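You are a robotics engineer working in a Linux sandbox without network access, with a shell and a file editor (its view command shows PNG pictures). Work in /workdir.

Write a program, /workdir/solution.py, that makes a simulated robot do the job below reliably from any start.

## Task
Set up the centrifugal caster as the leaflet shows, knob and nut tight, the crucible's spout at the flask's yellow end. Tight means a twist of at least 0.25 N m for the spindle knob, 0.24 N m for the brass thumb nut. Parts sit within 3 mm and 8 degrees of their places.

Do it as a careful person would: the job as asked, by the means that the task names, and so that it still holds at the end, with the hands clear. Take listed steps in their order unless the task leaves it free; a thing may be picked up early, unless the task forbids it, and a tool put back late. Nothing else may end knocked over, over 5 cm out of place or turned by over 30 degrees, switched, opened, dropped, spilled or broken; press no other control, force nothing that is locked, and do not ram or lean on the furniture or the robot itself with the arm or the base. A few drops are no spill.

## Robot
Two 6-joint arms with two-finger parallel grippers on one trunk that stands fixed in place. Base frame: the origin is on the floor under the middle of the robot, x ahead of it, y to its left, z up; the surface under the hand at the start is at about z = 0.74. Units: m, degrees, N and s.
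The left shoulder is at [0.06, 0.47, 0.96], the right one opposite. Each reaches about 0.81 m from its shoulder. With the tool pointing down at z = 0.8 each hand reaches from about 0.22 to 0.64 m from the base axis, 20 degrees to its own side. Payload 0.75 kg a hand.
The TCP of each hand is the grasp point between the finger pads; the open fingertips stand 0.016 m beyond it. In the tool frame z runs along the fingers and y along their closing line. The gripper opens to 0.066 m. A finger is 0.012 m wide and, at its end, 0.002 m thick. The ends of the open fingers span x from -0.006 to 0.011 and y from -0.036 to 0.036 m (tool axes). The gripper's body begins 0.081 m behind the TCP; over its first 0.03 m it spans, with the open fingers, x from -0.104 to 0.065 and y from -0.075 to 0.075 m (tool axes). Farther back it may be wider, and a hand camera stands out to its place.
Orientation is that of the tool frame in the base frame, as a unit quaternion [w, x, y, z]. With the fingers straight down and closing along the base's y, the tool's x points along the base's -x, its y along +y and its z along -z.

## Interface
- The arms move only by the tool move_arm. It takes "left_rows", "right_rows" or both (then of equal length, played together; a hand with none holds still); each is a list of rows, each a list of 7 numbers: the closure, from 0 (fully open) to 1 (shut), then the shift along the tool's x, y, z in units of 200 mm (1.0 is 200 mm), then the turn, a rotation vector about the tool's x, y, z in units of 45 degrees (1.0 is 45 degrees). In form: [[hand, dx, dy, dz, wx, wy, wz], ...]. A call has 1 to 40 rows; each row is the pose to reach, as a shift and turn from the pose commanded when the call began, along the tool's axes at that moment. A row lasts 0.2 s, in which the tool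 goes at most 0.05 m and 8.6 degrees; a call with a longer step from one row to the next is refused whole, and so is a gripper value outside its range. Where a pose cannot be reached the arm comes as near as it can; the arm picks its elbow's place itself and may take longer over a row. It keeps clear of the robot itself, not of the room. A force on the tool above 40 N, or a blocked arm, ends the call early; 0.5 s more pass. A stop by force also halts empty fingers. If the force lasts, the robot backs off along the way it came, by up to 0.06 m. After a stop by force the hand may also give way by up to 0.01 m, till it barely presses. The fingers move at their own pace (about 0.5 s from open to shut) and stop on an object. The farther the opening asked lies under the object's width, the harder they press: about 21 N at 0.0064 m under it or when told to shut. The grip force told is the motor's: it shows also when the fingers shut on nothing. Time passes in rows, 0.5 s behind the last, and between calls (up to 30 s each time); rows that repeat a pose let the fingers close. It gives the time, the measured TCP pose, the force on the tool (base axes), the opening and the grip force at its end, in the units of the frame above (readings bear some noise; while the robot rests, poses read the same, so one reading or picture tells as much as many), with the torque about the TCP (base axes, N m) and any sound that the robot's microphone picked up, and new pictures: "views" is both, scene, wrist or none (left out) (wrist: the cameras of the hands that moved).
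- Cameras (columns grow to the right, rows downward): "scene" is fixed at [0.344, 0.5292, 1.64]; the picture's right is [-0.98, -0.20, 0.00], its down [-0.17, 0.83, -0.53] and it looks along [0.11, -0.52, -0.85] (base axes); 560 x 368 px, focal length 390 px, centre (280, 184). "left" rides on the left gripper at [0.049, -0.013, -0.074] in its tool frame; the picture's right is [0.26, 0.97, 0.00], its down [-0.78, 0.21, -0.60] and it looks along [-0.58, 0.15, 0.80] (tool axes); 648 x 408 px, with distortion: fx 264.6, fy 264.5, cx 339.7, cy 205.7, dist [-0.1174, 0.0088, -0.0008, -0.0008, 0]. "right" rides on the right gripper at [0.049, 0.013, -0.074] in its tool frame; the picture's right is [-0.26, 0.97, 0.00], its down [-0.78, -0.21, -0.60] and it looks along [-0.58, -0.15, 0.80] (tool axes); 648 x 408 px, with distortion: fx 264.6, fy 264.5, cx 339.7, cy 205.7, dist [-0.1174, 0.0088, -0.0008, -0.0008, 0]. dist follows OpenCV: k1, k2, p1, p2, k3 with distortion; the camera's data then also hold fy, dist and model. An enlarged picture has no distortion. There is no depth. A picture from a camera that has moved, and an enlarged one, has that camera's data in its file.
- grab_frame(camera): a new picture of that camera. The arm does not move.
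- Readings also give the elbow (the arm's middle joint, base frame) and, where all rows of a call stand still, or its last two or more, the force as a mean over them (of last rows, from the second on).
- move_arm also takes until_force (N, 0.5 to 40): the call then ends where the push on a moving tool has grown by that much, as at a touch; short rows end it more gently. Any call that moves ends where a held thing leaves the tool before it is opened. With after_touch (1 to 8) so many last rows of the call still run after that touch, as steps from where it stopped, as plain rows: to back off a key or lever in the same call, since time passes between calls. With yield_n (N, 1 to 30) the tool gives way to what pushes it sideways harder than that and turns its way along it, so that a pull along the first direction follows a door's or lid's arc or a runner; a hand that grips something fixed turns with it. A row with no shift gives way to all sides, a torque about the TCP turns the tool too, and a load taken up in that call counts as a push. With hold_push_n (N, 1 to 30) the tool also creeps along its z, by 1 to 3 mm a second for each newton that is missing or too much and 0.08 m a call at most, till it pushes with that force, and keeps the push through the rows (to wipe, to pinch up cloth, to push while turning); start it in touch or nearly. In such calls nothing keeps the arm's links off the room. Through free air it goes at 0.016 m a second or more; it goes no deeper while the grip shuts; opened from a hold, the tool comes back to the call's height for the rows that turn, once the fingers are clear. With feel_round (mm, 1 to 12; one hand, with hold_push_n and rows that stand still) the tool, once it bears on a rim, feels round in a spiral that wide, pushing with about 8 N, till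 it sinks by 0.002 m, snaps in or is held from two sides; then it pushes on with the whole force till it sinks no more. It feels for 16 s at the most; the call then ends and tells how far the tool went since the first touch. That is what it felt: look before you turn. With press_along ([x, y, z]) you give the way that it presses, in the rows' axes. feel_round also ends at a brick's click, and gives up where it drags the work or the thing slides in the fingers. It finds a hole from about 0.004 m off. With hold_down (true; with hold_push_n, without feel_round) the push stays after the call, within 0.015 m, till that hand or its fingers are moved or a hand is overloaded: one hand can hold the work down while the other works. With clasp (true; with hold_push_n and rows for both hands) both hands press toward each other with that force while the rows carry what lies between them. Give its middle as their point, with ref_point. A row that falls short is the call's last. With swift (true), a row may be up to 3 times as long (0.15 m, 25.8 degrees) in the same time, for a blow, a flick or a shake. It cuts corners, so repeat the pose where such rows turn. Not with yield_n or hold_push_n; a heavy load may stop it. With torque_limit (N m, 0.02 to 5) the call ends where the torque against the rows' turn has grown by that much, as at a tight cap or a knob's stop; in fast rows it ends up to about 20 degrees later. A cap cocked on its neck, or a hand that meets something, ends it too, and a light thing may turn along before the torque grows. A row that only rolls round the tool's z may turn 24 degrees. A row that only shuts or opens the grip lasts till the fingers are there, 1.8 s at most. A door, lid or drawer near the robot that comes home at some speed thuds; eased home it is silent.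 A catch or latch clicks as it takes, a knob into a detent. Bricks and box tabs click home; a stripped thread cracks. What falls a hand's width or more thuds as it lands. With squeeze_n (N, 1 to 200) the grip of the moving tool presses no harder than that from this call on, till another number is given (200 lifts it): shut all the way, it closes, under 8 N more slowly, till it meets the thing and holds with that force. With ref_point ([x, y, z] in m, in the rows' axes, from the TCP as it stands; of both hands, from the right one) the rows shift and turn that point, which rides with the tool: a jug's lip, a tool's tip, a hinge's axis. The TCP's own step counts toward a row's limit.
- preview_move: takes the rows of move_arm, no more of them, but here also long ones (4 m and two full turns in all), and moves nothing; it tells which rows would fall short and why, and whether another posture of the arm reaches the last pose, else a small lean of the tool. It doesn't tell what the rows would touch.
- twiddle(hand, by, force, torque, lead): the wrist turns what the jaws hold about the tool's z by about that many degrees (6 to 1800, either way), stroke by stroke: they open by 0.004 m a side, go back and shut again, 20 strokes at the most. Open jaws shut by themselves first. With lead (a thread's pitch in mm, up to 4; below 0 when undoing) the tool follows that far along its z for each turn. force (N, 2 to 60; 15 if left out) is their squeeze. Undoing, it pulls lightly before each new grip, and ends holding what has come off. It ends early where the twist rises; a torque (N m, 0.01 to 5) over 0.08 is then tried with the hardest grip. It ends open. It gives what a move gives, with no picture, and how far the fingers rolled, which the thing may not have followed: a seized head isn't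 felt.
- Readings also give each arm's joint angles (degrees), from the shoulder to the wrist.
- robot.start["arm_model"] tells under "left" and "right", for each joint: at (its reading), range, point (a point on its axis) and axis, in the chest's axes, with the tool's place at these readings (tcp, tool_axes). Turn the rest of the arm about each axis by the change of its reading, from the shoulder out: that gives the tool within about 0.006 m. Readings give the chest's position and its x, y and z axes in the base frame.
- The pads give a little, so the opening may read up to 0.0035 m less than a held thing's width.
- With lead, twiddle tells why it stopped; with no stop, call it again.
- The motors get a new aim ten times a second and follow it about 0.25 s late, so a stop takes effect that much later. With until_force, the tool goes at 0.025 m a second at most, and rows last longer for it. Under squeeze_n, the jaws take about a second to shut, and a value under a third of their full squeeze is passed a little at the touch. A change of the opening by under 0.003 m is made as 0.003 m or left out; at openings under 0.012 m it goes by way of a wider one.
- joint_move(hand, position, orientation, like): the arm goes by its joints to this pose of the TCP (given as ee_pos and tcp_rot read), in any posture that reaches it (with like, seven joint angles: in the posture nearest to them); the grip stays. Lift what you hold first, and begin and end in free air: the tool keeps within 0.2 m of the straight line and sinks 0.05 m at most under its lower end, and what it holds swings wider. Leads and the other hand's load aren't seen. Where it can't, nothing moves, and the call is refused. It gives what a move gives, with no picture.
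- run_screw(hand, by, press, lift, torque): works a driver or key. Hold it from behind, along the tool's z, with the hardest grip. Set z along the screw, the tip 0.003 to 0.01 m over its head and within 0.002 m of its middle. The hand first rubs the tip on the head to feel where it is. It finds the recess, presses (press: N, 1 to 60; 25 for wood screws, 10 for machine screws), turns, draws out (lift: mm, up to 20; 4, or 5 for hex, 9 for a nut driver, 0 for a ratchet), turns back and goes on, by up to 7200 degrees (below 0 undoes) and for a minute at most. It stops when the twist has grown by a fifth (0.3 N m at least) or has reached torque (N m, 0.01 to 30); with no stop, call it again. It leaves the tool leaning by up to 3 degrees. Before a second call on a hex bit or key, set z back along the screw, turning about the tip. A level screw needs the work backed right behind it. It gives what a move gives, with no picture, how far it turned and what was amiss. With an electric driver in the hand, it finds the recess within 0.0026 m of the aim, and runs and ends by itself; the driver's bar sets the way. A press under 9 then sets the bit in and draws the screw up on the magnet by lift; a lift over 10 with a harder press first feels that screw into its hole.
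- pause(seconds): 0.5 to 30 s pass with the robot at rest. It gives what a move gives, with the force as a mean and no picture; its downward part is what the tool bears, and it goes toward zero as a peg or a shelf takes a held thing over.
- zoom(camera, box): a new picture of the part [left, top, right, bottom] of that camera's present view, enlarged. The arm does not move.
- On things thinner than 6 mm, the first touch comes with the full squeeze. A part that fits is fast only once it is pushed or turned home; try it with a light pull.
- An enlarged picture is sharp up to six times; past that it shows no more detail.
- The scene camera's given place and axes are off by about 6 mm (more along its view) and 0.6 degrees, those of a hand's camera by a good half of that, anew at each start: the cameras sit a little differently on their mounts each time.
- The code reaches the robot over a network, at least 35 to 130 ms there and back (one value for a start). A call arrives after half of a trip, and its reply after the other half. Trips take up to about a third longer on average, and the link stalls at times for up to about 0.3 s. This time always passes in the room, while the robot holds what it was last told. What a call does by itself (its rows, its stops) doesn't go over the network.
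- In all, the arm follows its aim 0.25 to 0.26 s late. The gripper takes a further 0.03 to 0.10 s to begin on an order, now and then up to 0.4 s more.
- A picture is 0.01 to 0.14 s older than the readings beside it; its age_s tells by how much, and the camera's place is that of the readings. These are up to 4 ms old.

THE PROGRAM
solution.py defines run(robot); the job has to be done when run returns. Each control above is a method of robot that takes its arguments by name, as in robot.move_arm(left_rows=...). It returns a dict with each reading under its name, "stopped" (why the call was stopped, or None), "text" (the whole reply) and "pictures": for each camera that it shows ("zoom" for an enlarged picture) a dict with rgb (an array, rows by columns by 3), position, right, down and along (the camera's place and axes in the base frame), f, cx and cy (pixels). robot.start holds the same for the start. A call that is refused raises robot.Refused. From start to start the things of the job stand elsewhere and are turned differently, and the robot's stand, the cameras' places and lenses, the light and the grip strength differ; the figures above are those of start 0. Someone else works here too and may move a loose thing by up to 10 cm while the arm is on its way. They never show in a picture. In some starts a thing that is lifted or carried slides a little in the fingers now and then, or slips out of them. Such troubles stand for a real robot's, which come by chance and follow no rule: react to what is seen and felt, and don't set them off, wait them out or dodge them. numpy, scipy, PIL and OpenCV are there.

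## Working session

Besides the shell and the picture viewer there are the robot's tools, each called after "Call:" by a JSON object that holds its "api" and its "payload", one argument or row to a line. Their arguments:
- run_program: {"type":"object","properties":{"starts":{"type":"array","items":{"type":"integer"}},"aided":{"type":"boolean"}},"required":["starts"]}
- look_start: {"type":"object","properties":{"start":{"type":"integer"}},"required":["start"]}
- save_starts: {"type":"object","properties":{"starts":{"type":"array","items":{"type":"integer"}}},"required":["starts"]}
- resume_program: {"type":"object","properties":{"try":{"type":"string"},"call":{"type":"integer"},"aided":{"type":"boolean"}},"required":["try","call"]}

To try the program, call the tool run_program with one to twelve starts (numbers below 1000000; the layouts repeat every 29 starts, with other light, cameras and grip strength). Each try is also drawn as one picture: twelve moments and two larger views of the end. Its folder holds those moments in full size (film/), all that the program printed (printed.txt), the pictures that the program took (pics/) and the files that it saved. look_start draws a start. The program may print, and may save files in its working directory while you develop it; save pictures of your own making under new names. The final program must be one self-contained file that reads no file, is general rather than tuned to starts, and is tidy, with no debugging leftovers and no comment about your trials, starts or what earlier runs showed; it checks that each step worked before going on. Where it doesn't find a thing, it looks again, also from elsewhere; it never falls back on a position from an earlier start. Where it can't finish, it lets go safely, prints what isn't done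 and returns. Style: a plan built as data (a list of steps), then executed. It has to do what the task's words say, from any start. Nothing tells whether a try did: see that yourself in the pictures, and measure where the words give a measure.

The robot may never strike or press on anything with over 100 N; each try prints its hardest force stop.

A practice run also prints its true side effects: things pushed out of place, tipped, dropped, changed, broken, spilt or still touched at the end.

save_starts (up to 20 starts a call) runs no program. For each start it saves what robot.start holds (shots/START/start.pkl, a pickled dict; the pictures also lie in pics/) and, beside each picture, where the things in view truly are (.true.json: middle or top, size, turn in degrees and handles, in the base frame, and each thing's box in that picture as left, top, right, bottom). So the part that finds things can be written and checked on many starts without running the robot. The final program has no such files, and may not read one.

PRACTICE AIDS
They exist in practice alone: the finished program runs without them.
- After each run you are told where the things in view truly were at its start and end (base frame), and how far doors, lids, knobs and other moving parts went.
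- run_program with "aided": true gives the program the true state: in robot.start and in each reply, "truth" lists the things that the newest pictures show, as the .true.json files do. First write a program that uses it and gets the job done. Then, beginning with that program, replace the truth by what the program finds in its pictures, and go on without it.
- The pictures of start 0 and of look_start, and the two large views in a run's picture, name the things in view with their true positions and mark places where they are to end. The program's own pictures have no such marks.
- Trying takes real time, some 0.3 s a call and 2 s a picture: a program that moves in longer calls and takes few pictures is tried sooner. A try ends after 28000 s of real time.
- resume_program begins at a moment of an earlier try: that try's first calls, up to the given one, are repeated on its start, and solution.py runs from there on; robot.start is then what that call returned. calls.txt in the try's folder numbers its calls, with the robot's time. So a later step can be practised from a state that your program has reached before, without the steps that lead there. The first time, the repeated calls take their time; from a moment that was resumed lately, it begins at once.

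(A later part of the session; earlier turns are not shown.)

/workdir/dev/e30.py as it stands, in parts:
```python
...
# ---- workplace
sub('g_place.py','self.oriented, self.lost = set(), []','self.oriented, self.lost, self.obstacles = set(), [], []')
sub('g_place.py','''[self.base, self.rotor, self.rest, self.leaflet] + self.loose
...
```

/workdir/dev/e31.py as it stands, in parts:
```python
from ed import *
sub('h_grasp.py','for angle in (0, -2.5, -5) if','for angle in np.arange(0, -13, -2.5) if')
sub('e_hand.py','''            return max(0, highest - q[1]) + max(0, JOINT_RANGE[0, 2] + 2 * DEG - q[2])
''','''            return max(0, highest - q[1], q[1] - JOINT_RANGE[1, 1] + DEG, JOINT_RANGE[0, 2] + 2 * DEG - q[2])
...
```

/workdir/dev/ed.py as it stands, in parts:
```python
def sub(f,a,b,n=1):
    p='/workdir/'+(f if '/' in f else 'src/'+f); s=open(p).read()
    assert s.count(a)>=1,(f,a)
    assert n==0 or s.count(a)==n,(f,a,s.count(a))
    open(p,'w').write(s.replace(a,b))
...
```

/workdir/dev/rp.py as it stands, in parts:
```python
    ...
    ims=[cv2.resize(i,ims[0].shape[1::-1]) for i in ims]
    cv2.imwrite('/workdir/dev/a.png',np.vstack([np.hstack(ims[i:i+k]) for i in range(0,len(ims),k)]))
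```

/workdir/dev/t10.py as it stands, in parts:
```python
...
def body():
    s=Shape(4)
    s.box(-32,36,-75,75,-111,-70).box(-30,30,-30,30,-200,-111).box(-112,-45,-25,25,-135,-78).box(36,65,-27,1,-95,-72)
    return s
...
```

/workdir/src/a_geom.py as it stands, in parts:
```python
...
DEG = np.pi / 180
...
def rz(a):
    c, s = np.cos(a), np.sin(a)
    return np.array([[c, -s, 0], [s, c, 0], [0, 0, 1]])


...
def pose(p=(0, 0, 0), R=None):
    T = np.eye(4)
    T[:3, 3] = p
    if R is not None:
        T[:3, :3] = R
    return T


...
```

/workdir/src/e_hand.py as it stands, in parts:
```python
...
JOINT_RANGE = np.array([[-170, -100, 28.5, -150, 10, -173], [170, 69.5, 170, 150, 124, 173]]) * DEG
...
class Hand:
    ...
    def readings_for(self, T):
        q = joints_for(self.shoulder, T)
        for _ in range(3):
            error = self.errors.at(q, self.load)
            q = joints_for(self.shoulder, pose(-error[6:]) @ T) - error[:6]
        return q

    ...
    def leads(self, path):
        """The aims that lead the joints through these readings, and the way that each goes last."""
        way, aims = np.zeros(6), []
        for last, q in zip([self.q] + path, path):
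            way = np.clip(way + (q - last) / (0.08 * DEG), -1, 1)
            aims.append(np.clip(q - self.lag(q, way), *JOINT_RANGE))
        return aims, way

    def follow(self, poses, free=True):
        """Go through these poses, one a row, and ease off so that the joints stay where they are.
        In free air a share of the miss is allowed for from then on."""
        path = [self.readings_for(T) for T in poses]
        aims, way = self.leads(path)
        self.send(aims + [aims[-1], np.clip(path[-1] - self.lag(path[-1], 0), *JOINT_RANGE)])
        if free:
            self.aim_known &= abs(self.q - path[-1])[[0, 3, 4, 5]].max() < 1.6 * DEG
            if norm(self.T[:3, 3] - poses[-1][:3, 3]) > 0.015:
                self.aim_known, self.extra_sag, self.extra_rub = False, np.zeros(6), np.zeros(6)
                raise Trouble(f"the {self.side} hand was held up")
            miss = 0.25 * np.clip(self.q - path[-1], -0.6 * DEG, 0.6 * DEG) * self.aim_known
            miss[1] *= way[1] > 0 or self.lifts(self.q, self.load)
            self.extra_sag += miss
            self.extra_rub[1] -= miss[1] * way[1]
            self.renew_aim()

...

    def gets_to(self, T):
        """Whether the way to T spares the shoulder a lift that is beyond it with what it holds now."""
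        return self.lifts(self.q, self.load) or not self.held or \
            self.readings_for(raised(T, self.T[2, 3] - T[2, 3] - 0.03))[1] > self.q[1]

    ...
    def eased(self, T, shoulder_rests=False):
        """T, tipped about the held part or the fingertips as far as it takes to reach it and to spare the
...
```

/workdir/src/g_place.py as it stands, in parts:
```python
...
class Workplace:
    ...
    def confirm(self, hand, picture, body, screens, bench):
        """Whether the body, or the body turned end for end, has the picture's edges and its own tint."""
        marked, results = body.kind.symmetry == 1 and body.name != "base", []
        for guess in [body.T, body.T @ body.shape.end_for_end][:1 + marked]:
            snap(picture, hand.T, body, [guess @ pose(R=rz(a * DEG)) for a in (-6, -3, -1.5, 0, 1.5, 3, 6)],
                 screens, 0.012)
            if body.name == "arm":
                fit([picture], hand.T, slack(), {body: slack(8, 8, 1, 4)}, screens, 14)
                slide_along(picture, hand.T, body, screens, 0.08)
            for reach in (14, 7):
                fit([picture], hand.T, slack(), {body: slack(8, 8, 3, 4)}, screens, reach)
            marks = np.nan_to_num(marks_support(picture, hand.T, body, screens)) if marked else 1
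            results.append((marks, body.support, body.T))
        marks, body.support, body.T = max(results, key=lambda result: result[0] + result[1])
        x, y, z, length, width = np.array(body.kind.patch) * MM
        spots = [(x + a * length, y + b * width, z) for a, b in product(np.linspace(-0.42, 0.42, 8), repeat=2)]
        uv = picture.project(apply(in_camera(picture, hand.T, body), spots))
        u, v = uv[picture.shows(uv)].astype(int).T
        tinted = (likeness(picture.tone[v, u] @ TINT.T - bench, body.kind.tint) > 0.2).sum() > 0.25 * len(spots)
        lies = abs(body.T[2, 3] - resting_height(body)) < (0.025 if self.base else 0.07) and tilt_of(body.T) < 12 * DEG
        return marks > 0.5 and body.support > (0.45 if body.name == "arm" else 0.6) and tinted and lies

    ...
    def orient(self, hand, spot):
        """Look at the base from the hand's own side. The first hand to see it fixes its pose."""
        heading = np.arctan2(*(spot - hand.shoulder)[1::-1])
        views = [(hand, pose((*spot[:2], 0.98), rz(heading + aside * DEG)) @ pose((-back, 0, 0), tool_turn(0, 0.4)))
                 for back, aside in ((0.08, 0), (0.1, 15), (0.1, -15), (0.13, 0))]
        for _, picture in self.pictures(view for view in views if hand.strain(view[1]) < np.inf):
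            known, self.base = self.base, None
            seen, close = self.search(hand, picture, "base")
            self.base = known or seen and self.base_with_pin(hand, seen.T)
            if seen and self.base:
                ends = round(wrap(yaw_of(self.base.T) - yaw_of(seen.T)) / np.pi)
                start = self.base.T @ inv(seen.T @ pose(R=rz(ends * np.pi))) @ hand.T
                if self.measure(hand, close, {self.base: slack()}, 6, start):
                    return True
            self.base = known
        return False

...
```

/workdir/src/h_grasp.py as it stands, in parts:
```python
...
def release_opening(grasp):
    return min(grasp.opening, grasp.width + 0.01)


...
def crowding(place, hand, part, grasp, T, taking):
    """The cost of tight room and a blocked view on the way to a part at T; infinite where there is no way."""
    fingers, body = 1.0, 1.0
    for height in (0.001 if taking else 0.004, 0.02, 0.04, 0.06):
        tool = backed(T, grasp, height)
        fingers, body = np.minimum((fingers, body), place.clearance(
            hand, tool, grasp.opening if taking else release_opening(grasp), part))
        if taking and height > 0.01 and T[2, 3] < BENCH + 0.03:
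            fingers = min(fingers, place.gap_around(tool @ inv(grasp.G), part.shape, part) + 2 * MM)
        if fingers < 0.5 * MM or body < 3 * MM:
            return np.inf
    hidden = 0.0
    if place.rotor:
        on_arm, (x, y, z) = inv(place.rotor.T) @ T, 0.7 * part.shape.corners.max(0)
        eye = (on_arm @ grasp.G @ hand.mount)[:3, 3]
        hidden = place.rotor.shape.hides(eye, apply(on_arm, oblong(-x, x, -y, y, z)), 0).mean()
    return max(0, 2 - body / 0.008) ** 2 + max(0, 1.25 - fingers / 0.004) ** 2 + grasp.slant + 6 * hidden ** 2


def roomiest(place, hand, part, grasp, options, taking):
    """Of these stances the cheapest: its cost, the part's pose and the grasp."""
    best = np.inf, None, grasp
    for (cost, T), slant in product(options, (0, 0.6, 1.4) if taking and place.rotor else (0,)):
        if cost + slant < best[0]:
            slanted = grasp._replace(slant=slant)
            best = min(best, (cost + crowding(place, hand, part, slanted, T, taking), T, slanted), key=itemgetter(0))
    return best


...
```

```bash
cd /workdir && cat src/a_geom.py src/c_parts.py; cat dev/t53.py; cat dev/ed.py; cat dev/mk.sh; cat dev/full.py; cat dev/sum.sh
```

```text
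from collections import Counter, namedtuple
from contextlib import contextmanager, suppress
from functools import cached_property, lru_cache
from heapq import heappop, heappush
from itertools import dropwhile, islice, product
from operator import itemgetter

import cv2
import numpy as np
from scipy.spatial import ConvexHull, KDTree
from scipy.spatial.transform import Rotation

MM = 0.001
DEG = np.pi / 180
BENCH = 0.74
UP = np.array([0.0, 0.0, 1.0])


# ------------------------------------------------------------------ poses

def rx(a):
    c, s = np.cos(a), np.sin(a)
    return np.array([[1, 0, 0], [0, c, -s], [0, s, c]])


def ry(a):
    c, s = np.cos(a), np.sin(a)
    return np.array([[c, 0, s], [0, 1, 0], [-s, 0, c]])


def rz(a):
    c, s = np.cos(a), np.sin(a)
    return np.array([[c, -s, 0], [s, c, 0], [0, 0, 1]])


def turn(vector):
    return cv2.Rodrigues(np.asarray(vector, float))[0]


def rotvec(R):
    return Rotation.from_matrix(R).as_rotvec()


def pose(p=(0, 0, 0), R=None):
    T = np.eye(4)
    T[:3, 3] = p
    if R is not None:
        T[:3, :3] = R
    return T


def inv(T):
    return pose(-T[:3, :3].T @ T[:3, 3], T[:3, :3].T)


def apply(T, points):
    return np.asarray(points) @ T[:3, :3].T + T[:3, 3]


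def step(x):
    """The pose of a shift and a rotation vector."""
    return pose(x[:3], turn(x[3:]))


def between(A, B):
    """The shift and the rotation vector that lead from A to B, in A's axes."""
    D = inv(A) @ B
    return np.r_[D[:3, 3], rotvec(D[:3, :3])]


def raised(T, dz):
    return pose(UP * dz) @ T


def norm(v):
    return np.linalg.norm(v, axis=-1)


def unit(v):
    return v / np.maximum(norm(v), 1e-12)[..., None]


def wrap(a, period=2 * np.pi):
    return (a + period / 2) % period - period / 2


def yaw_of(T):
    return np.arctan2(T[1, 0], T[0, 0])


def tilt_of(T):
    return np.arccos(np.clip(T[2, 2], -1, 1))


# ------------------------------------------------------------------ the caster's parts and the gripper

def add_pin(shape, x, y, r, z0, z1):
    return shape.lathe([(r, z0), (r, z1 - 1.3), (r - 1, z1)], x, y, 16)


def base_shape():
    s = Shape(3)
    s.loft([oblong(e - 79.7, 79.7 - e, e - 69.7, 69.7 - e, z, 3 - 0.9 * e) for e, z in
            ((2.5, 0), (0.75, 0.75), (0, 2.5), (0, 7.5), (0.75, 9.25), (2.5, 10))], soft=range(6))
    s.lathe([(61.8, 10), (60.5, 42.2), (59.7, 44.8), (48, 49.7)], soft=(1, 2, 3))
    s.spacing = 1.5
    s.lathe([(35.8, 49.7), (35.8, 61.7)], sides=32, soft=(0,))
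    s.spacing = 1
    s.lathe([(5.5, 62), (5.5, 69), (5, 70.5)], sides=16, soft=(1, 2))
    for x, y, z in oblong(-67.2, 67.2, -57.3, 57.3, 11):
        s.mark(circle(3.8, z, x, y, 16))
    return add_pin(add_pin(s, 0, 0, 4.7, 69, 100), 24, 0, 3, 62, 71)


def arm_shape():
    s = Shape(3).box(-150, 182, -20, 20, 0, 12).box(177, 182, -20, 20, 12, 66)
    s.spacing = 1
    s.mark(circle(6.2, 12)).mark(circle(3.5, 12, 24, 0, 24))
    for x, y in ((52, 0), (84, 0), (142, 11), (142, -11)):
        add_pin(s, x, y, 3, 12, 19)
    return add_pin(s, -120, 0, 4, 12, 64.5)


def disc_shape(r, top, hole, sides=48, boss=0):
    s = Shape().lathe([(r, boss), (r, top)], sides=sides).mark(circle(hole, top))
    return s.lathe([(r / 2, 0), (r / 2, boss)], drawn=False) if boss else s


def carriage_shape():
    s = Shape().box(-31.8, 31.8, -24.8, 24.8, 0.3, 15.8)
    s.solids = []
    s.box(-31.8, 31.8, -24.8, 24.8, 0, 8, drawn=False)
    for a in (-1, 1):
        s.box(*sorted((a * 27.5, a * 31.8)), -24.8, 24.8, 0, 15.8, drawn=False)
        s.box(-31.8, 31.8, *sorted((a * 20.5, a * 24.8)), 0, 15.8, drawn=False)
        s.mark(circle(3.6, 8.2, a * 16, 0, 20))
    return s.mark(oblong(-27.5, 27.5, -20.5, 20.5, 15.8)).mark(oblong(-27.2, 27.2, -20.2, 20.2, 8.2))


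def cradle_shape():
    s = Shape().box(-20, 20, -9.6, 9.6, 0, 8, drawn=False)
    for a in (-1, 1):
        s.loft([[(x, a * y, z) for y, z in ((9.6, 0), (28, 0), (28, 24.3), (26, 24.3), (9.6, 8))]
                for x in (-20, 20)], crease=20)
        s.mark(circle(3.8, 8, 0, a * 11, 20))
        s.line((a * 20, -9.6, 8), (a * 20, 9.6, 8), UP, (a, 0, 0))
        s.line((a * 20, -9.6, 0), (a * 20, 9.6, 0), -UP, (a, 0, 0))
    seam = np.isclose(abs(s.edges[:, 1]), 9.6 * MM) & (s.edges[:, 2] < 7.99 * MM)
    s.edges = s.edges[~seam]
    return s


def crucible_shape():
    s = Shape().loft([oblong(e - 25.7, 26.9 - e, e - 19.2, 19.2 - e, z, 11.2 - e / 2) for e, z in
                      ((2.2, 1), (0, 5), (0, 34), (1.8, 36))], soft=range(4))
    s.mark(oblong(-20.3, 21.5, -13.1, 13.1, 36.1, 6)).mark(circle(3.6, 41, 0, 26.1, 16)[:, [2, 0, 1]], (1, 0, 0))
    return s.loft([circle(r, x, 0, 26.1, 24)[:, [2, 0, 1]] for r, x in ((8.1, 26), (8.1, 39), (6, 41))], soft=range(3))


def flask_shape():
    def ring(r, x):
        return circle(r, x, 0, 25, 48)[:, [2, 0, 1]]

    s = Shape().loft([ring(25, -29.8), ring(25, 29.8)])
    for x in (-27.7, -20.5):
        for a, b in zip(ring(25.1, x), np.roll(ring(25.1, x), -1, 0)):
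            outward = unit((a + b) / 2 - (x, 0, 25))
            s.line(a, b, outward, outward)
    return s.mark(ring(23.5, -29.8), (-1, 0, 0)).mark(ring(23.5, 29.8), (1, 0, 0))


@lru_cache(None)
def jaws_shape(gap):
    s = Shape()
    for a in (-1, 1):
        def at(x, y, z):
            return x, a * (gap / 2 + y), z

        s.loft([[at(x0, y0, z), at(x1, y0, z), at(x1, y1, z), at(x0, y1, z)] for x0, x1, y0, y1, z in
                ((-1.3, 8.7, 0, 1.4, 14.9), (-19, 17.9, 4.9, 23.7, -34))])
        for x in (-9.1, 8.4):
            s.line(at(2, 1.75, -2.4), at(x, 4.9, -34), (0, -a, 0), (0, -a, 0))
        s.loft([[at(x0, 5, z), at(x1, 5, z), at(x2, 10, z), at(x2, y, z), at(x0, y, z)] for x0, x1, x2, y, z in
                ((-19, 18, 19, 24, -34), (-22, 22, 28, 40, -46), (-26, 25, 33, 40, -66))], drawn=False)
    return s


def gripper_shape():
    s = Shape(10).box(-28, 28, -75, 75, -111, -68).box(-30, 30, -30, 30, -200, -111)
    return s.box(-120, -28, -25, 25, -135, -78).box(28, 65, -27, 27, -100, -72)


# tint: log brightness, red over green and green over blue, against the bench.
# patch: middle, length and width of what has that tint, in mm. symmetry: like positions in a turn.
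Kind = namedtuple("Kind", "shape tint patch symmetry mass")
GREEN, RED, YELLOW, BLUE = (-0.3, -0.21, 0.1), (-0.45, 0.7, 0.04), (0.0, 0.2, 0.85), (-0.55, -0.32, -0.35)
BLACK, GREY, WHITE = (-0.75, 0.0, -0.03), (-0.15, 0.0, -0.02), (0.4, 0.04, 0.05)
ROUND = 48
KINDS = {
    "base": Kind(base_shape(), GREEN, (0, 0, 20, 160, 140), 1, 0.0),
    "arm": Kind(arm_shape(), GREEN, (16, 0, 10, 332, 42), 1, 0.55),
    "collar": Kind(disc_shape(16, 10, 5.5), GREY, (0, 0, 8, 30, 30), ROUND, 0.05),
    "knob": Kind(disc_shape(21, 20, 5.3, 8, 6), BLACK, (0, 0, 16, 38, 38), 8, 0.03),
    "large weight": Kind(disc_shape(26, 12, 4.6), RED, (0, 0, 10, 46, 46), ROUND, 0.2),
    "small weight": Kind(disc_shape(20, 12, 4.6), RED, (0, 0, 10, 36, 36), ROUND, 0.12),
    "nut": Kind(disc_shape(15.5, 14, 4.3, 12, 4), YELLOW, (0, 0, 12, 28, 28), 12, 0.05),
    "carriage": Kind(carriage_shape(), BLACK, (0, 0, 10, 64, 50), 2, 0.05),
    "cradle": Kind(cradle_shape(), BLUE, (0, 0, 14, 40, 56), 2, 0.05),
    "crucible": Kind(crucible_shape(), WHITE, (2, 0, 32, 54, 38), 1, 0.05),
    "flask": Kind(flask_shape(), YELLOW, (-24, 0, 45, 9, 44), 1, 0.2),
}
GRIPPER, FOREARM_SHAPE = gripper_shape(), Shape(20).box(-250, 25, -30, 30, -28, 28)
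FLASK_REST = Shape(8).box(-35, 35, -36, 36, 0, 12)
LEAFLET = Shape(15).loft([[(-4, y, 0), (195, y, 0), (165, y, 275), (134, y, 275)] for y in (-222, 222)])


from t20 import *
cs=sorted(int(f.split('_')[-1][:-4]) for f in glob.glob('/workdir/runs/030_start42/state_*'))
P=state('030_start42',cs[1])
part=[b for b in P.loose if b.name=='collar'][0]; print(part.T[:3,3],P.base.T[:3,3],P.leaflet.T[:3,3],yaw_of(P.leaflet.T)/DEG)
print([gs(m._replace(goal=part.T)) for m in pickups(P,part)][:5])
cv2.imwrite('a.png',chart(P,s=600))
for h in P.hands:
  for g in grasps('collar',False)[::2]:
    st=stances(h,part,g,part.T,True)
    if st:
        r=[(min(min(P.clearance(h,backed(A,g,z),g.opening,part)) for z in (.001,.02,.04,.06)),c,A) for c,A in st]; cl,c,A=max(r,key=itemgetter(0))
        print(gs(Move(c,h,g,A)),round(yaw_of(A)/DEG),[np.round(np.array(P.clearance(h,backed(A,g,z),g.opening,part))*1e3).tolist() for z in (.001,.02,.06)])
def sub(f,a,b,n=1):
    p='/workdir/'+(f if '/' in f else 'src/'+f); s=open(p).read()
    assert s.count(a)>=1,(f,a)
    assert n==0 or s.count(a)==n,(f,a,s.count(a))
    open(p,'w').write(s.replace(a,b))
def cut(f,a,b,new):
    "replace from the start of a up to (not including) b"
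    p='/workdir/'+(f if '/' in f else 'src/'+f); s=open(p).read(); assert s.count(a)==1,(f,a,s.count(a)); i=s.index(a); j=s.index(b,i+1) if b else len(s)
    open(p,'w').write(s[:i]+new+s[j:])
#!/bin/bash
cd /workdir
if [ -z "$1" ]; then cat src/*.py > solution.py; else cat src/*.py dev/rec.py "$@" > solution.py; fi
python3 -c "exec(open('solution.py').read())"
@_wrap(Fitter,'inspect')
def _(old,P,h,part,seat):
    old(P,h,part,seat); m=between(seat.T,part.T); print(f'  INSPECT {part.name} miss {f1(m[:3],1e3)}{f1(m[3:],1/DEG)} sup {part.support:.2f} true {R.tr(part.name)}')
@_wrap(Fitter,'swing')
def _(old,P,h,part,g,a,b):
    t=old(P,h,part,g,a,b); print(f'  {R.n} swing {(b-a)/DEG:.0f} M {t} gap {h.gap*1e3:.1f}'); return t
@_wrap(Fitter,'grab')
def _(old,P,part,m):
    G=m.grasp.G; s=f"TAKE {part.name} {m.hand.side[0]} cost {m.cost:.1f} w{m.grasp.width*1e3:.0f} lean {np.arcsin(-G[2,0])/DEG:.0f} cant {np.arcsin(G[2,1])/DEG:.0f} slant {m.grasp.slant} at {f1(part.T[:3,3],1e3)} to {f1(m.goal[:3,3],1e3)}"
    print(s); return old(P,part,m)
@_wrap(Job,'recover')
def _(old,P):
    keep(P,'RECOVER'); return old(P)
for _n in ('locate','find','make_room_for','fit','tighten'):
    @_wrap(Job,_n)
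    def _(old,P,task):
        try: return old(P,task)
        except (Trouble,R.Refused) as e:
            print(f'[{R.n}] {task.action} {task.part}: {str(e)[:90]}',file=R.out); R.troubles+=1
            if R.troubles>MAXTROUBLE: raise RuntimeError('too many troubles')
            raise
MAXTROUBLE=8; RESUME=None; LAST=99
def main(R):
    R.troubles=0; t0=time.time()
    if RESUME: P=restore(*RESUME[:2])
    else: P=Job(R); P.k=0
    if RESUME and len(RESUME)>2: P.recover()
    while P.k<min(LAST,len(PLAN)):
        task=PLAN[P.k]
        if not P.carry_out(task): break
        P.k+=1; keep(P,f'DONE {task.action} {task.part}')
    P.withdraw(); print(f'steps {P.k}/{len(PLAN)} calls {R.n} pics {R.npic} t={R.time:.0f} real {time.time()-t0:.0f} cpu {time.process_time():.0f}',file=R.out)
#!/bin/bash
grep -E "^(==|TAKE|[a-z])|INSPECT|STOPPED|SOUND" /workdir/runs/$1/log.txt | sed 's/ true \[\[.*//; s/the commanded pose is now the measured one//; s/(the readings are from after the stop)//' | cut -c1-${2:-150}
```

```bash
cd /workdir && cat src/b_shape.py src/d_fit.py; cat dev/rec.py
```

```text
# ------------------------------------------------------------------ shapes

Solid = namedtuple("Solid", "planes corners middle radius")


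class Shape:
    """A thing as convex solids with points along its edges; it is built in millimetres."""

    def __init__(self, spacing=1.5):
        self.spacing = spacing
        self.solids = []
        self.edges = np.zeros((0, 13))

    def line(self, a, b, face1=UP, face2=UP, outline_only=False):
        a, b = np.asarray(a, float), np.asarray(b, float)
        count = max(1, int(norm(b - a) / self.spacing + 0.37))
        points = a + (b - a) * ((np.arange(count) + 0.5) / count)[:, None]
        rest = np.tile(np.r_[unit(b - a), face1, face2, outline_only], (count, 1))
        self.edges = np.vstack([self.edges, np.c_[points * MM, rest]])
        return self

    def mark(self, ring, face=UP):
        """A closed line on a face, such as the rim of a hole."""
        for a, b in zip(ring, np.roll(ring, -1, 0)):
            self.line(a, b, face, face)
        return self

    def loft(self, rings, soft=(), crease=35, drawn=True):
        """A solid through rings; the rings in `soft` and flat creases show as an outline only."""
        rings = np.asarray(rings, float)
        thinned = rings[:, ::max(1, rings.shape[1] // 16)].reshape(-1, 3) * MM
        planes = np.unique(ConvexHull(thinned).equations.round(6), axis=0)
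        self.solids.append(Solid(planes, thinned, thinned.mean(0), norm(thinned - thinned.mean(0)).max()))
        if not drawn:
            return self
        ahead = np.roll(rings, -1, 1)
        sides = unit(np.cross(ahead[1:] - rings[:-1], rings[1:] - ahead[:-1]))
        caps = unit(np.cross(rings, ahead).sum(1))[:, None] * np.ones_like(rings)
        faces = np.concatenate([-caps[:1], sides, caps[-1:]])
        faces *= np.sign(caps[0, 0] @ (rings[-1].mean(0) - rings[0].mean(0)))
        for k, ring in enumerate(rings):
            for i, corner in enumerate(ring):
                self.line(corner, ahead[k, i], faces[k, i], faces[k + 1, i], k in soft)
                if k:
                    f, g = faces[k, i], faces[k, i - 1]
                    self.line(rings[k - 1, i], corner, f, g, f @ g > np.cos(crease * DEG))
        return self

    def lathe(self, profile, x=0.0, y=0.0, sides=48, **style):
        return self.loft([circle(r, z, x, y, sides) for r, z in profile], **style)

    def box(self, x0, x1, y0, y1, z0, z1, **style):
        return self.loft([oblong(x0, x1, y0, y1, z) for z in (z0, z1)], **style)

    def joined(self, other, T):
        """This shape together with another one at T."""
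        both, R = Shape(), T[:3, :3]
        both.solids = self.solids + [Solid(planes @ inv(T), apply(T, corners), apply(T, middle), radius)
                                     for planes, corners, middle, radius in other.solids]
        both.edges = np.vstack([self.edges, np.c_[
            apply(T, other.edges[:, :3]), (other.edges[:, 3:12].reshape(-1, 3) @ R.T).reshape(-1, 9), other.edges[:, 12]]])
        return both

    @cached_property
    def corners(self):
        return np.vstack([solid.corners for solid in self.solids])

    @cached_property
    def skin(self):
        """Points all over the thing, to test for collisions."""
        thinned = self.edges[np.unique((self.edges[:, :3] / (5 * MM)).round(), axis=0, return_index=True)[1], :3]
        return np.vstack([self.corners, thinned])

    @cached_property
    def end_for_end(self):
        x = self.solids[0].corners[:, 0]
        return pose((x.min() + x.max(), 0, 0), rz(np.pi))

    @cached_property
    def marks(self):
        """The shape with only those edges that tell one end of it from the other."""
        marks = self.joined(Shape(), np.eye(4))
        own, turned = (np.c_[apply(T, self.edges[:, :3]), abs(self.edges[:, 3:6]) * 5 * MM]
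                       for T in (np.eye(4), self.end_for_end))
        marks.edges = self.edges[KDTree(turned).query(own)[0] > 2 * MM]
        return marks

    def facing(self, eye):
        """The edge points, with their directions, that face an eye."""
        ray = eye - self.edges[:, :3]
        a, b = (ray * self.edges[:, 6:9]).sum(1) > 0, (ray * self.edges[:, 9:12]).sum(1) > 0
        return self.edges[np.where(self.edges[:, 12] > 0, a ^ b, a | b), :6]

    def hides(self, eye, points, margin):
        """Which of the points the thing, grown by a margin, hides from an eye."""
        hidden = np.zeros(len(points), bool)
        rays = unit(points - eye)
        for planes, _, middle, radius in self.solids:
            along = rays @ (middle - eye)
            near = np.flatnonzero((norm(middle - eye) ** 2 - along ** 2 < (radius + abs(margin)) ** 2) & ~hidden)
            start = points[near] @ planes[:, :3].T + planes[:, 3] - margin
            slope = planes[:, :3] @ eye + planes[:, 3] - margin - start + 1e-12
            cut = -start / slope
            hidden[near] = (np.where(slope < 0, cut, 0).max(1, initial=0)
                            < np.where(slope > 0, cut, 1).min(1, initial=1))
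        return hidden

    def distance(self, points, far=0.05):
        """A lower bound of the nearest point's distance from the thing; below 0 inside it."""
        for planes, _, middle, radius in self.solids:
            near = points[((points - middle) ** 2).sum(1) < (radius + max(far, 0)) ** 2]
            far = (near @ planes[:, :3].T + planes[:, 3]).max(1).min(initial=far)
        return far


def circle(r, z, x=0.0, y=0.0, sides=32):
    a = np.arange(sides) * 2 * np.pi / sides
    return np.c_[x + r * np.cos(a), y + r * np.sin(a), np.full(sides, z)]


def oblong(x0, x1, y0, y1, z, r=0.0):
    """A rectangle, with its corners rounded by r."""
    middles = [(x1 - r, y1 - r), (x0 + r, y1 - r), (x0 + r, y0 + r), (x1 - r, y0 + r)]
    return np.array([(x + r * np.cos(a), y + r * np.sin(a), z) for k, (x, y) in enumerate(middles)
                     for a in (k + np.linspace(0, 1, 6 if r else 1)) * np.pi / 2])


# ------------------------------------------------------------------ fitting shapes to pictures

class Body:
    """A shape with its pose, in the room or, if held, in the tool frame."""

    def __init__(self, name, T, held=False, shape=None):
        self.name, self.kind, self.T, self.held = name, KINDS.get(name), T, held
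        self.shape = shape or self.kind.shape
        self.support, self.seen, self.spread, self.sliding = 0.0, 0, (None, None), False

    @property
    def load(self):
        return self.kind.mass * (0.35 if self.sliding else 1)

    def extent(self):
        """The points of its skin in the room, and the box around them."""
        if self.spread[0] is not self.T or self.spread[1] is not self.shape:
            skin = apply(self.T, self.shape.skin)
            self.spread = self.T, self.shape, skin, skin.min(0), skin.max(0)
        return self.spread[2:]


class Picture:
    """A picture without distortion; `mount` is its camera's pose on whatever carries it."""

    def __init__(self, data, mount=None):
        self.rgb, self.f, self.centre = data["rgb"], data["f"], np.array([data["cx"], data["cy"]]) - 0.5
        self.valid = np.ones(self.rgb.shape[:2], np.uint8)
        if data.get("dist") is not None:
            lens = np.array([[self.f, 0, self.centre[0]], [0, data["fy"], self.centre[1]], [0, 0, 1]])
            size = (int(self.rgb.shape[1] * 1.2), int(self.rgb.shape[0] * 1.2))
            self.centre = self.centre * 1.2
            flat = np.array([[self.f, 0, self.centre[0]], [0, self.f, self.centre[1]], [0, 0, 1]])
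            maps = cv2.initUndistortRectifyMap(lens, np.array(data["dist"], float), None, flat, size, cv2.CV_32FC1)
            self.rgb = cv2.remap(self.rgb, *maps, cv2.INTER_CUBIC, borderMode=cv2.BORDER_REPLICATE)
            self.valid = cv2.remap(self.valid, *maps, cv2.INTER_NEAREST)
        self.size = np.array(self.rgb.shape[1::-1])
        self.mount = np.eye(4) if mount is None else mount
        self.tone = np.log(self.rgb.astype(np.float32) + 25)
        self.blurs, self.ridges = {}, {}

    def project(self, points):
        return points[..., :2] / np.maximum(points[..., 2:], 0.005) * self.f + self.centre

    def shows(self, uv, border=3):
        inside = ((uv > border) & (uv < self.size - 1 - border)).all(-1)
        at = np.where(inside[..., None], uv, 0).astype(int)
        return inside & (self.valid[at[..., 1], at[..., 0]] > 0)

    def blurred(self, sigma):
        if sigma not in self.blurs:
            self.blurs[sigma] = cv2.GaussianBlur(self.tone, (0, 0), sigma)
        return self.blurs[sigma]

    def edges_across(self, uv, normal, stride, count):
        """The three clearest edges on a short line through each point: offsets and strengths."""
        image = self.blurred(0.7 * stride)
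        line = uv[:, None] + (np.arange(-count - 2, count + 3) * stride)[:, None] * normal[:, None]
        side = normal[:, None, ::-1] * [-1, 1] * (1 + 0.5 * stride)
        profile = sum(cv2.remap(image, (line + k * side).astype(np.float32), None, cv2.INTER_LINEAR,
                                borderMode=cv2.BORDER_REPLICATE) for k in (-1, 0, 1)) / 3
        slope = norm(profile[:, 2:] - profile[:, :-2])
        floor = max(0.012, 3.5 * np.percentile(slope, 30))
        a, b, c = slope[:, :-2], slope[:, 1:-1], slope[:, 2:]
        peaks = np.where((b > a) & (b >= c) & (b > floor), b, 0)
        offsets = (np.arange(-count, count + 1) + 0.5 * (c - a) / np.maximum(2 * b - a - c, 1e-6)) * stride
        best = np.argsort(-peaks, 1)[:, :3]
        peaks = np.take_along_axis(peaks, best, 1)
        return np.where(peaks > 0, np.take_along_axis(offsets, best, 1), 0), peaks ** 2 / (peaks ** 2 + (2.5 * floor) ** 2)

    def edge_maps(self, shrink):
        """Of the picture made smaller: how much of an edge each pixel is, in eight directions."""
        if shrink not in self.ridges:
            small = cv2.resize(self.tone, None, fx=1 / shrink, fy=1 / shrink, interpolation=cv2.INTER_AREA)
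            gx, gy = cv2.Sobel(small, -1, 1, 0, scale=0.25), cv2.Sobel(small, -1, 0, 1, scale=0.25)
            xx, yy, xy = (gx * gx).sum(2), (gy * gy).sum(2), (gx * gy).sum(2)
            self.ridges[shrink] = [
                cv2.GaussianBlur((((xx - yy) * np.cos(a) + 2 * xy * np.sin(a)) / (xx + yy + 0.01))
                                 .astype(np.float32).clip(-0.3), (0, 0), 0.8) for a in np.arange(8) * np.pi / 4]
        return self.ridges[shrink]


def camera_pose(data):
    axes = np.column_stack([data["right"], data["down"], data["along"]])
    return pose(data["position"], Rotation.from_matrix(axes).as_matrix())


def in_camera(picture, carrier, body):
    return inv(picture.mount) @ (body.T if body.held else inv(carrier) @ body.T)


def outline(picture, carrier, body, others=(), most=500):
    """The edge points of a body that the picture shows, with their pixels and normals there."""
    C = in_camera(picture, carrier, body)
    eye = inv(C)[:3, 3]
    edges = body.shape.facing(eye)
    points = apply(C, edges[:, :3])
    edges = edges[(points[:, 2] > 0.02) & picture.shows(picture.project(points))]
    edges = edges[~body.shape.hides(eye, edges[:, :3], -0.15 * MM)]
    for other in others:
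        if other is not body and len(edges):
            back = inv(in_camera(picture, carrier, other))
            edges = edges[~other.shape.hides(back[:3, 3], apply(back @ C, edges[:, :3]), 0.8 * MM)]
    edges = edges[np.linspace(0, len(edges), min(most, len(edges)), endpoint=False).astype(int)]
    uv = picture.project(apply(C, edges[:, :3]))
    along = unit(picture.project(apply(C, edges[:, :3] + 0.1 * MM * edges[:, 3:])) - uv)
    return edges[:, :3], uv, along[:, ::-1] * [-1, 1]


def best_shift(picture, uv, normal, reach, shrink):
    """The shift within `reach` pixels that lays an outline best on the picture's edges, and its score."""
    maps = picture.edge_maps(shrink)
    r = int(np.ceil(reach / shrink))
    rows, columns = maps[0].shape
    score = np.zeros((2 * r + 1, 2 * r + 1), np.float32)
    bins = np.round(np.arctan2(normal[:, 1], normal[:, 0]) * 8 / np.pi).astype(int) % 8
    for (u, v), k in zip(np.round((uv + 0.5) / shrink - 0.5).astype(int).tolist(), bins):
        u0, u1, v0, v1 = max(u - r, 0), min(u + r + 1, columns), max(v - r, 0), min(v + r + 1, rows)
        score[v0 - v + r:v1 - v + r, u0 - u + r:u1 - u + r] += maps[k][v0:v1, u0:u1]
    v, u = np.unravel_index(score.argmax(), score.shape)
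    return np.array([u - r, v - r], float) * shrink, score.max() / max(len(uv), 1)


def fit(pictures, carrier, play, free, screens=(), reach=8.0, start=None):
    """Move bodies, and the carrier of the camera, till their edges lie on those of the pictures.

    `free` maps each body, and `play` the carrier, to how far it may be off along and about its own
    axes. `screens` only hide things. Gives the carrier's pose and the covariance of all the poses.
    """
    bodies = list(free)
    expected = [carrier] + [body.T for body in bodies]
    carrier = carrier if start is None else start
    stiffness = 1 / np.maximum(np.concatenate([play] + list(free.values())), 1e-6) ** 2
    stages = [reach / 2.5 ** k for k in range(4) if reach / 2.5 ** k > 4.5] + [4.0]
    for span in stages:
        stride = max(1, round(span / 7))
        found = []
        for picture in pictures:
            for k, body in enumerate(bodies):
                points, uv, normal = outline(picture, carrier, body, bodies + list(screens))
                if len(points):
                    offsets, strength = picture.edges_across(uv, normal, stride, int(np.ceil(span / stride)))
                    found.append((picture, k, points, normal, (uv * normal).sum(1)[:, None] + offsets, strength))
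        for width in np.geomspace(0.6 * span, max(0.7, 0.15 * span), 7):
            poses = [carrier] + [body.T for body in bodies]
            matrix = np.diag(stiffness)
            vector = stiffness * np.concatenate([between(T, E) for T, E in zip(poses, expected)])
            tally = np.zeros((len(bodies), 2))
            for picture, k, points, normal, targets, strength in found:
                C = in_camera(picture, carrier, bodies[k])
                X = apply(C, points)
                miss = targets - (picture.project(X) * normal).sum(1)[:, None]
                share = strength * np.exp(-0.5 * (miss / width) ** 2)
                share *= strength / (share.sum(1, keepdims=True) + 0.15) / (1.5 * width) ** 2
                slope = np.c_[normal, -(normal * X[:, :2]).sum(1) / X[:, 2]] * picture.f / X[:, 2:]
                own, tool = slope @ C[:3, :3], slope @ picture.mount[:3, :3].T * (not bodies[k].held)
                J = np.c_[-tool, np.cross(tool, apply(picture.mount, X)), own, np.cross(points, own)]
                at = np.r_[0:6, 6 * k + 6:6 * k + 12]
                matrix[np.ix_(at, at)] += J.T @ (J * share.sum(1)[:, None])
                vector[at] += J.T @ (share * miss).sum(1)
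                tally[k] += ((abs(miss) < 1.5) & (strength > 0)).any(1).sum(), len(points)
            change = np.linalg.solve(matrix, vector).reshape(-1, 6)
            carrier = carrier @ step(change[0])
            for body, x in zip(bodies, change[1:]):
                body.T = body.T @ step(x)
    for body, (hits, count) in zip(bodies, tally):
        body.support, body.seen = hits / max(count, 1), int(count)
    return carrier, np.linalg.inv(matrix)


def slack(shift=0.0, lift=0.0, tilt=0.0, spin=0.0):
    """How far a pose may be off: mm across and along its z, degrees across and about its z."""
    return np.array([shift * MM, shift * MM, lift * MM, tilt * DEG, tilt * DEG, spin * DEG])



import pickle, sys, time, traceback, glob, os
np.set_printoptions(precision=4,suppress=True,linewidth=170)
TKIND={'caster arm':'arm','spindle collar':'collar','large counterweight':'large weight','small counterweight':'small weight','crucible carriage':'carriage','crucible':'crucible','flask cradle':'cradle','plaster flask':'flask','spindle knob':'knob','brass thumb nut':'nut'}
class Rec:
    def __init__(s,robot):
        s.robot=robot; s.log=[('start',{},s.strip(robot.start))]; s.start=robot.start; s.Refused=robot.Refused; s.out=sys.stdout; sys.stdout=open('log.txt','w',buffering=1); s.truth={}; s.time=0; s.note(robot.start); s.npic=0; s.call0=0
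    def strip(s,r):
        r=dict(r); r['pictures']={c:{k:v for k,v in p.items() if k!='rgb'} for c,p in r.get('pictures',{}).items()}; return r
    def note(s,r):
        s.time=r.get('time',s.time); s.last=r
    def __getattr__(s,n):
        def f(**k):
            r=getattr(s.robot,n)(**k); s.log.append((n,dict(k),s.strip(r))); s.note(r)
            if r.get('pictures'): s.npic+=1
            if 'out of reach' in r['text']: print('   STOPPED (not really) out of reach')
            if n=='joint_move': print(f'  {s.n} JUMP')
            if r.get('stopped'): print('   STOPPED',n,r['stopped'])
            for l in r['text'].split('\n'):
                if 'sound' in l or 'heard' in l: print('   SOUND',l)
            return r
        return f
    @property
    def n(s): return len(s.log)-1+s.call0
    def tag(s,**k): s.log[-1][2].update(k)
    def save(s): pickle.dump(s.log,open('log.pkl','wb'))
    def tr(s,name): return ' '.join(f"[{t['centre']} y{t['yaw']} t{t['tilt']} z{t['foot_top_z']}]" for t in s.last.get('truth',[]) if TKIND.get(t['name'])==name)
def _ids():
    d={id(v):('g',k) for k,v in globals().items() if isinstance(v,type) and v.__module__==Rec.__module__ or k in ('Grasp','Move','Solid','Task')}
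    d[id(R)]=('g','R')
    for k,v in KINDS.items(): d[id(v)]=('k',k); d[id(v.shape)]=('s',k)
    return d
def keep(P,label):
    d=_ids()
    class Pk(pickle.Pickler):
        def persistent_id(s,o): return d.get(id(o))
    Pk(open(f'state_{R.n}.pkl','wb')).dump(P); print(f'== {label}: call {R.n} t={R.time}')
def restore(run,call):
    class Up(pickle.Unpickler):
        def persistent_load(s,p): return globals()[p[1]] if p[0]=='g' else KINDS[p[1]] if p[0]=='k' else KINDS[p[1]].shape
    R.call0=call
    return Up(open(f'/workdir/runs/{run}/state_{call}.pkl','rb')).load()
def f1(v,s=1): return '('+' '.join(f'{x*s:.1f}' for x in v)+')'
def dpose(A,B): return f1(B[:3,3]-A[:3,3],1e3)+f1(rotvec(B[:3,:3]@A[:3,:3].T),1/DEG)
def ft(h): return f"F{f1(h.reply[h.side+'_wrist_force'])} M{h.reply[h.side+'_ft_torque']} gap {h.gap*1e3:.1f}/{h.reply[h.side+'_gripper_force']}"
def _wrap(cls,name):
    def deco(g):
        old=getattr(cls,name); setattr(cls,name,lambda *a,**k:g(old,*a,**k))
    return deco
@_wrap(Hand,'follow')
def _(old,h,poses,*a,**k):
    try: return old(h,poses,*a,**k)
    finally: print(f'  {R.n} {h.side[0]} follow {len(poses)} to {f1(poses[-1][:3,3],1e3)} miss {dpose(poses[-1],h.T)} {ft(h)}')
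@_wrap(Hand,'rub')
def _(old,h,T,point,r):
    a=apply(h.T,point)-apply(T,point); old(h,T,point,r); print(f'  {R.n} {h.side[0]} rub {r*1e3:.1f} {f1(a,1e3)}->{f1(apply(h.T,point)-apply(T,point),1e3)} tilt {tilt_of(h.T@h.held.T)/DEG:.1f} {ft(h)}')
@_wrap(Hand,'grip')
def _(old,h,o,*a,**k):
    n=R.n; old(h,o,*a,**k)
    if R.n>n: print(f'  {R.n} {h.side[0]} grip {o*1e3:.0f} {ft(h)}')
@_wrap(Workplace,'measure')
def _(old,P,h,pic,free,*a,**k):
    b=next(iter(free)); rel=inv(h.T)@b.T; T0=h.T; B0=b.T; ok=old(P,h,pic,free,*a,**k)
    R.log[-1][2].setdefault('fits',[]).append((h.T,h.mount,[(x.name,x.T,x.held) for x in list(free)+[h.held]*bool(h.held)],h.gap))
    print(f'  {R.n} {h.side[0]} pic{R.npic} {b.name} ok={ok} sup {b.support:.2f}/{b.seen} tool moved rel. {dpose(T0,B0@inv(b.T)@h.T)}'); return ok
@_wrap(Workplace,'find_held')
def _(old,P,h,pic):
    b=h.held; T0=b.T
    try: old(P,h,pic)
    finally:
        R.log[-1][2].setdefault('fits',[]).append((h.T,h.mount,[(b.name,b.T,True)],h.gap))
        print(f'  {R.n} {h.side[0]} pic{R.npic} held {b.name} sup {b.support:.2f}/{b.seen} change {dpose(T0,b.T)} at {f1((h.T@b.T)[:3,3],1e3)} tilt {tilt_of(h.T@b.T)/DEG:.1f} true {R.tr(b.name)}')
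def run(robot):
    global R
    R=Rec(robot)
    try: main(R)
    except Exception: traceback.print_exc(file=sys.stdout); print(traceback.format_exc().splitlines()[-1],file=R.out)
    finally: R.save()
```

```bash
cd /workdir && cp -r src bak/src_06 && cat > /tmp/e1.py <<'EOF'
import sys; sys.path.insert(0,'/workdir/dev')
from ed import *
# 1
sub('g_place.py','''        """Whether the body, or the body turned end for end, has the picture's edges and its own tint."""
        marked, results = body.kind.symmetry == 1 and body.name != "base", []
        for guess in [body.T, body.T @ body.shape.end_for_end][:1 + marked]:
''','''        """Whether the body, as it is or turned to look much alike, has the picture's edges and its own tint."""
        marked, results = body.kind.symmetry == 1 and body.name != "base", []
        alike = body.shape.end_for_end if marked else pose(R=rz(np.pi / 2))
        for guess in [body.T, body.T @ alike][:1 + (body.kind.symmetry <= 2)]:
''')
sub('g_place.py','((0.08, 0), (0.1, 15), (0.1, -15), (0.13, 0))','((0.08, 0), (0.1, 15), (0.1, -15), (0.13, 0), (0.16, 0), (0.2, 0))')
# 2
sub('e_hand.py','''        path = [self.readings_for(T) for T in poses]
        aims, way = self.leads(path)
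''','''        poses = [T if self.reaches(T) else self.eased(T) for T in poses]
        path = [self.readings_for(T) for T in poses]
        aims, way = self.leads(path)
''')
sub('e_hand.py','''    def gets_to(self, T):
''','''    def reaches(self, T):
        _, lift, bend, *_ = self.readings_for(T)
        return lift < JOINT_RANGE[1, 1] and bend > JOINT_RANGE[0, 2] + 1.5 * DEG

    def gets_to(self, T):
''')
# 4
sub('h_grasp.py','''    """Of these stances the cheapest: its cost, the part's pose and the grasp."""
    best = np.inf, None, grasp
    for (cost, T), slant in product(options, (0, 0.6, 1.4) if taking and place.rotor else (0,)):
        if cost + slant < best[0]:
            slanted = grasp._replace(slant=slant)
            best = min(best, (cost + crowding(place, hand, part, slanted, T, taking), T, slanted), key=itemgetter(0))
    return best
''','''    """Of these stances the cheapest: its cost, the part's pose and the grasp, made slanting or narrow if need be."""
    best = np.inf, None, grasp
    slants = (0, 0.6, 1.4) if taking and place.rotor else (0,)
    openings = [grasp.opening] + [release_opening(grasp)] * (taking and release_opening(grasp) < grasp.opening)
    for (cost, T), slant, (narrow, opening) in product(options, slants, enumerate(openings)):
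        if cost + slant + narrow < best[0]:
            varied = grasp._replace(slant=slant, opening=opening)
            cost += slant + narrow + crowding(place, hand, part, varied, T, taking)
            best = min(best, (cost, T, varied), key=itemgetter(0))
    return best
''')
sub('h_grasp.py',' ** 2 + grasp.slant + 6 * hidden ** 2',' ** 2 + 6 * hidden ** 2')
EOF
python3 /tmp/e1.py && dev/mk.sh dev/full.py && cd dev && head -30 t20.py && python3 t53.py | cut -c1-400
```

```text
from sim import *
def dry(P,only=99):
    out=[]
    def shift(part,m): out.append(f"<{part.name} {gs(m)} to {m.goal[:2,3].round(2)} y{yaw_of(m.goal)/DEG:.0f}>"); part.T=m.goal
    P.shift=shift; P.slide=lambda part,m:(out.append('slide'),shift(part,m))
    if only>1: P.make_room_for(None); out.append('|')
    for task in FITS[:only]:
        part=P.part_for(task); seat=P.seat_of(task); goal=raised(seat.T,-task.thread*MM)
        try:
            m=P.ready_move(part,seat.T,seat.entries[0]+0.03)
            if m.cost>3.5 or m.grasp.slant or only==1: out.append(f"{task.part} {gs(m)};")
        except Trouble as e: out.append(f"**{task.part} {'no ideal' if not next(moves(P,part,None,goal),None) else 'no pick'}**")
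        if task.thread:
            part.T=raised(goal,0.009)
            try: h,g,(a,b)=P.stroke_for(part); out+=[f"[{h.side[0]} l{np.arcsin(-g.G[2,0])/DEG:.0f} {(a-b)/DEG:.0f}]"]*int(a-b<1.5)
            except Trouble: out.append('**stroke**')
        part.T=goal; P.attach(part)
    return ' '.join(out)
def chart(P,extra=(),s=900):
    im=np.full((int(.75*s),int(1.1*s),3),255,np.uint8); f=lambda p:np.c_[(0.55-p[:,1])*s,(0.85-p[:,0])*s].astype(np.int32)
    cv2.polylines(im,[f(np.array([[.178,-.55],[.178,.55]]))],False,(0,0,255))
    for b,c in [(b,(0,0,0)) for b in P.things()]+[(b,(255,0,0)) for b in extra]:
        for so in b.shape.solids: cv2.polylines(im,[cv2.convexHull(f(apply(b.T,so.corners)))],True,c)
    return im
if __name__=='__main__':
  for i in map(int,sys.argv[1:]):
    t0=time.time(); print(i,np.round(BASES[i],3),dry(fake(i),int(os.environ.get('ONLY',99))),f'{time.time()-t0:.0f}s',flush=True)
[0.6256 0.1065 0.74  ] [0.5186 0.0725 0.74  ] [0.7136 0.0275 0.74  ] 1.5
[]
l1.3 w32 l32 -63 [[-3.0, 11.0], [8.0, 20.0], [20.0, 20.0]]
l0.8 w32 l40 -63 [[-6.0, 6.0], [7.0, 20.0], [20.0, 20.0]]
l1.4 w32 l48 -63 [[-7.0, 4.0], [3.0, 13.0], [20.0, 20.0]]
```

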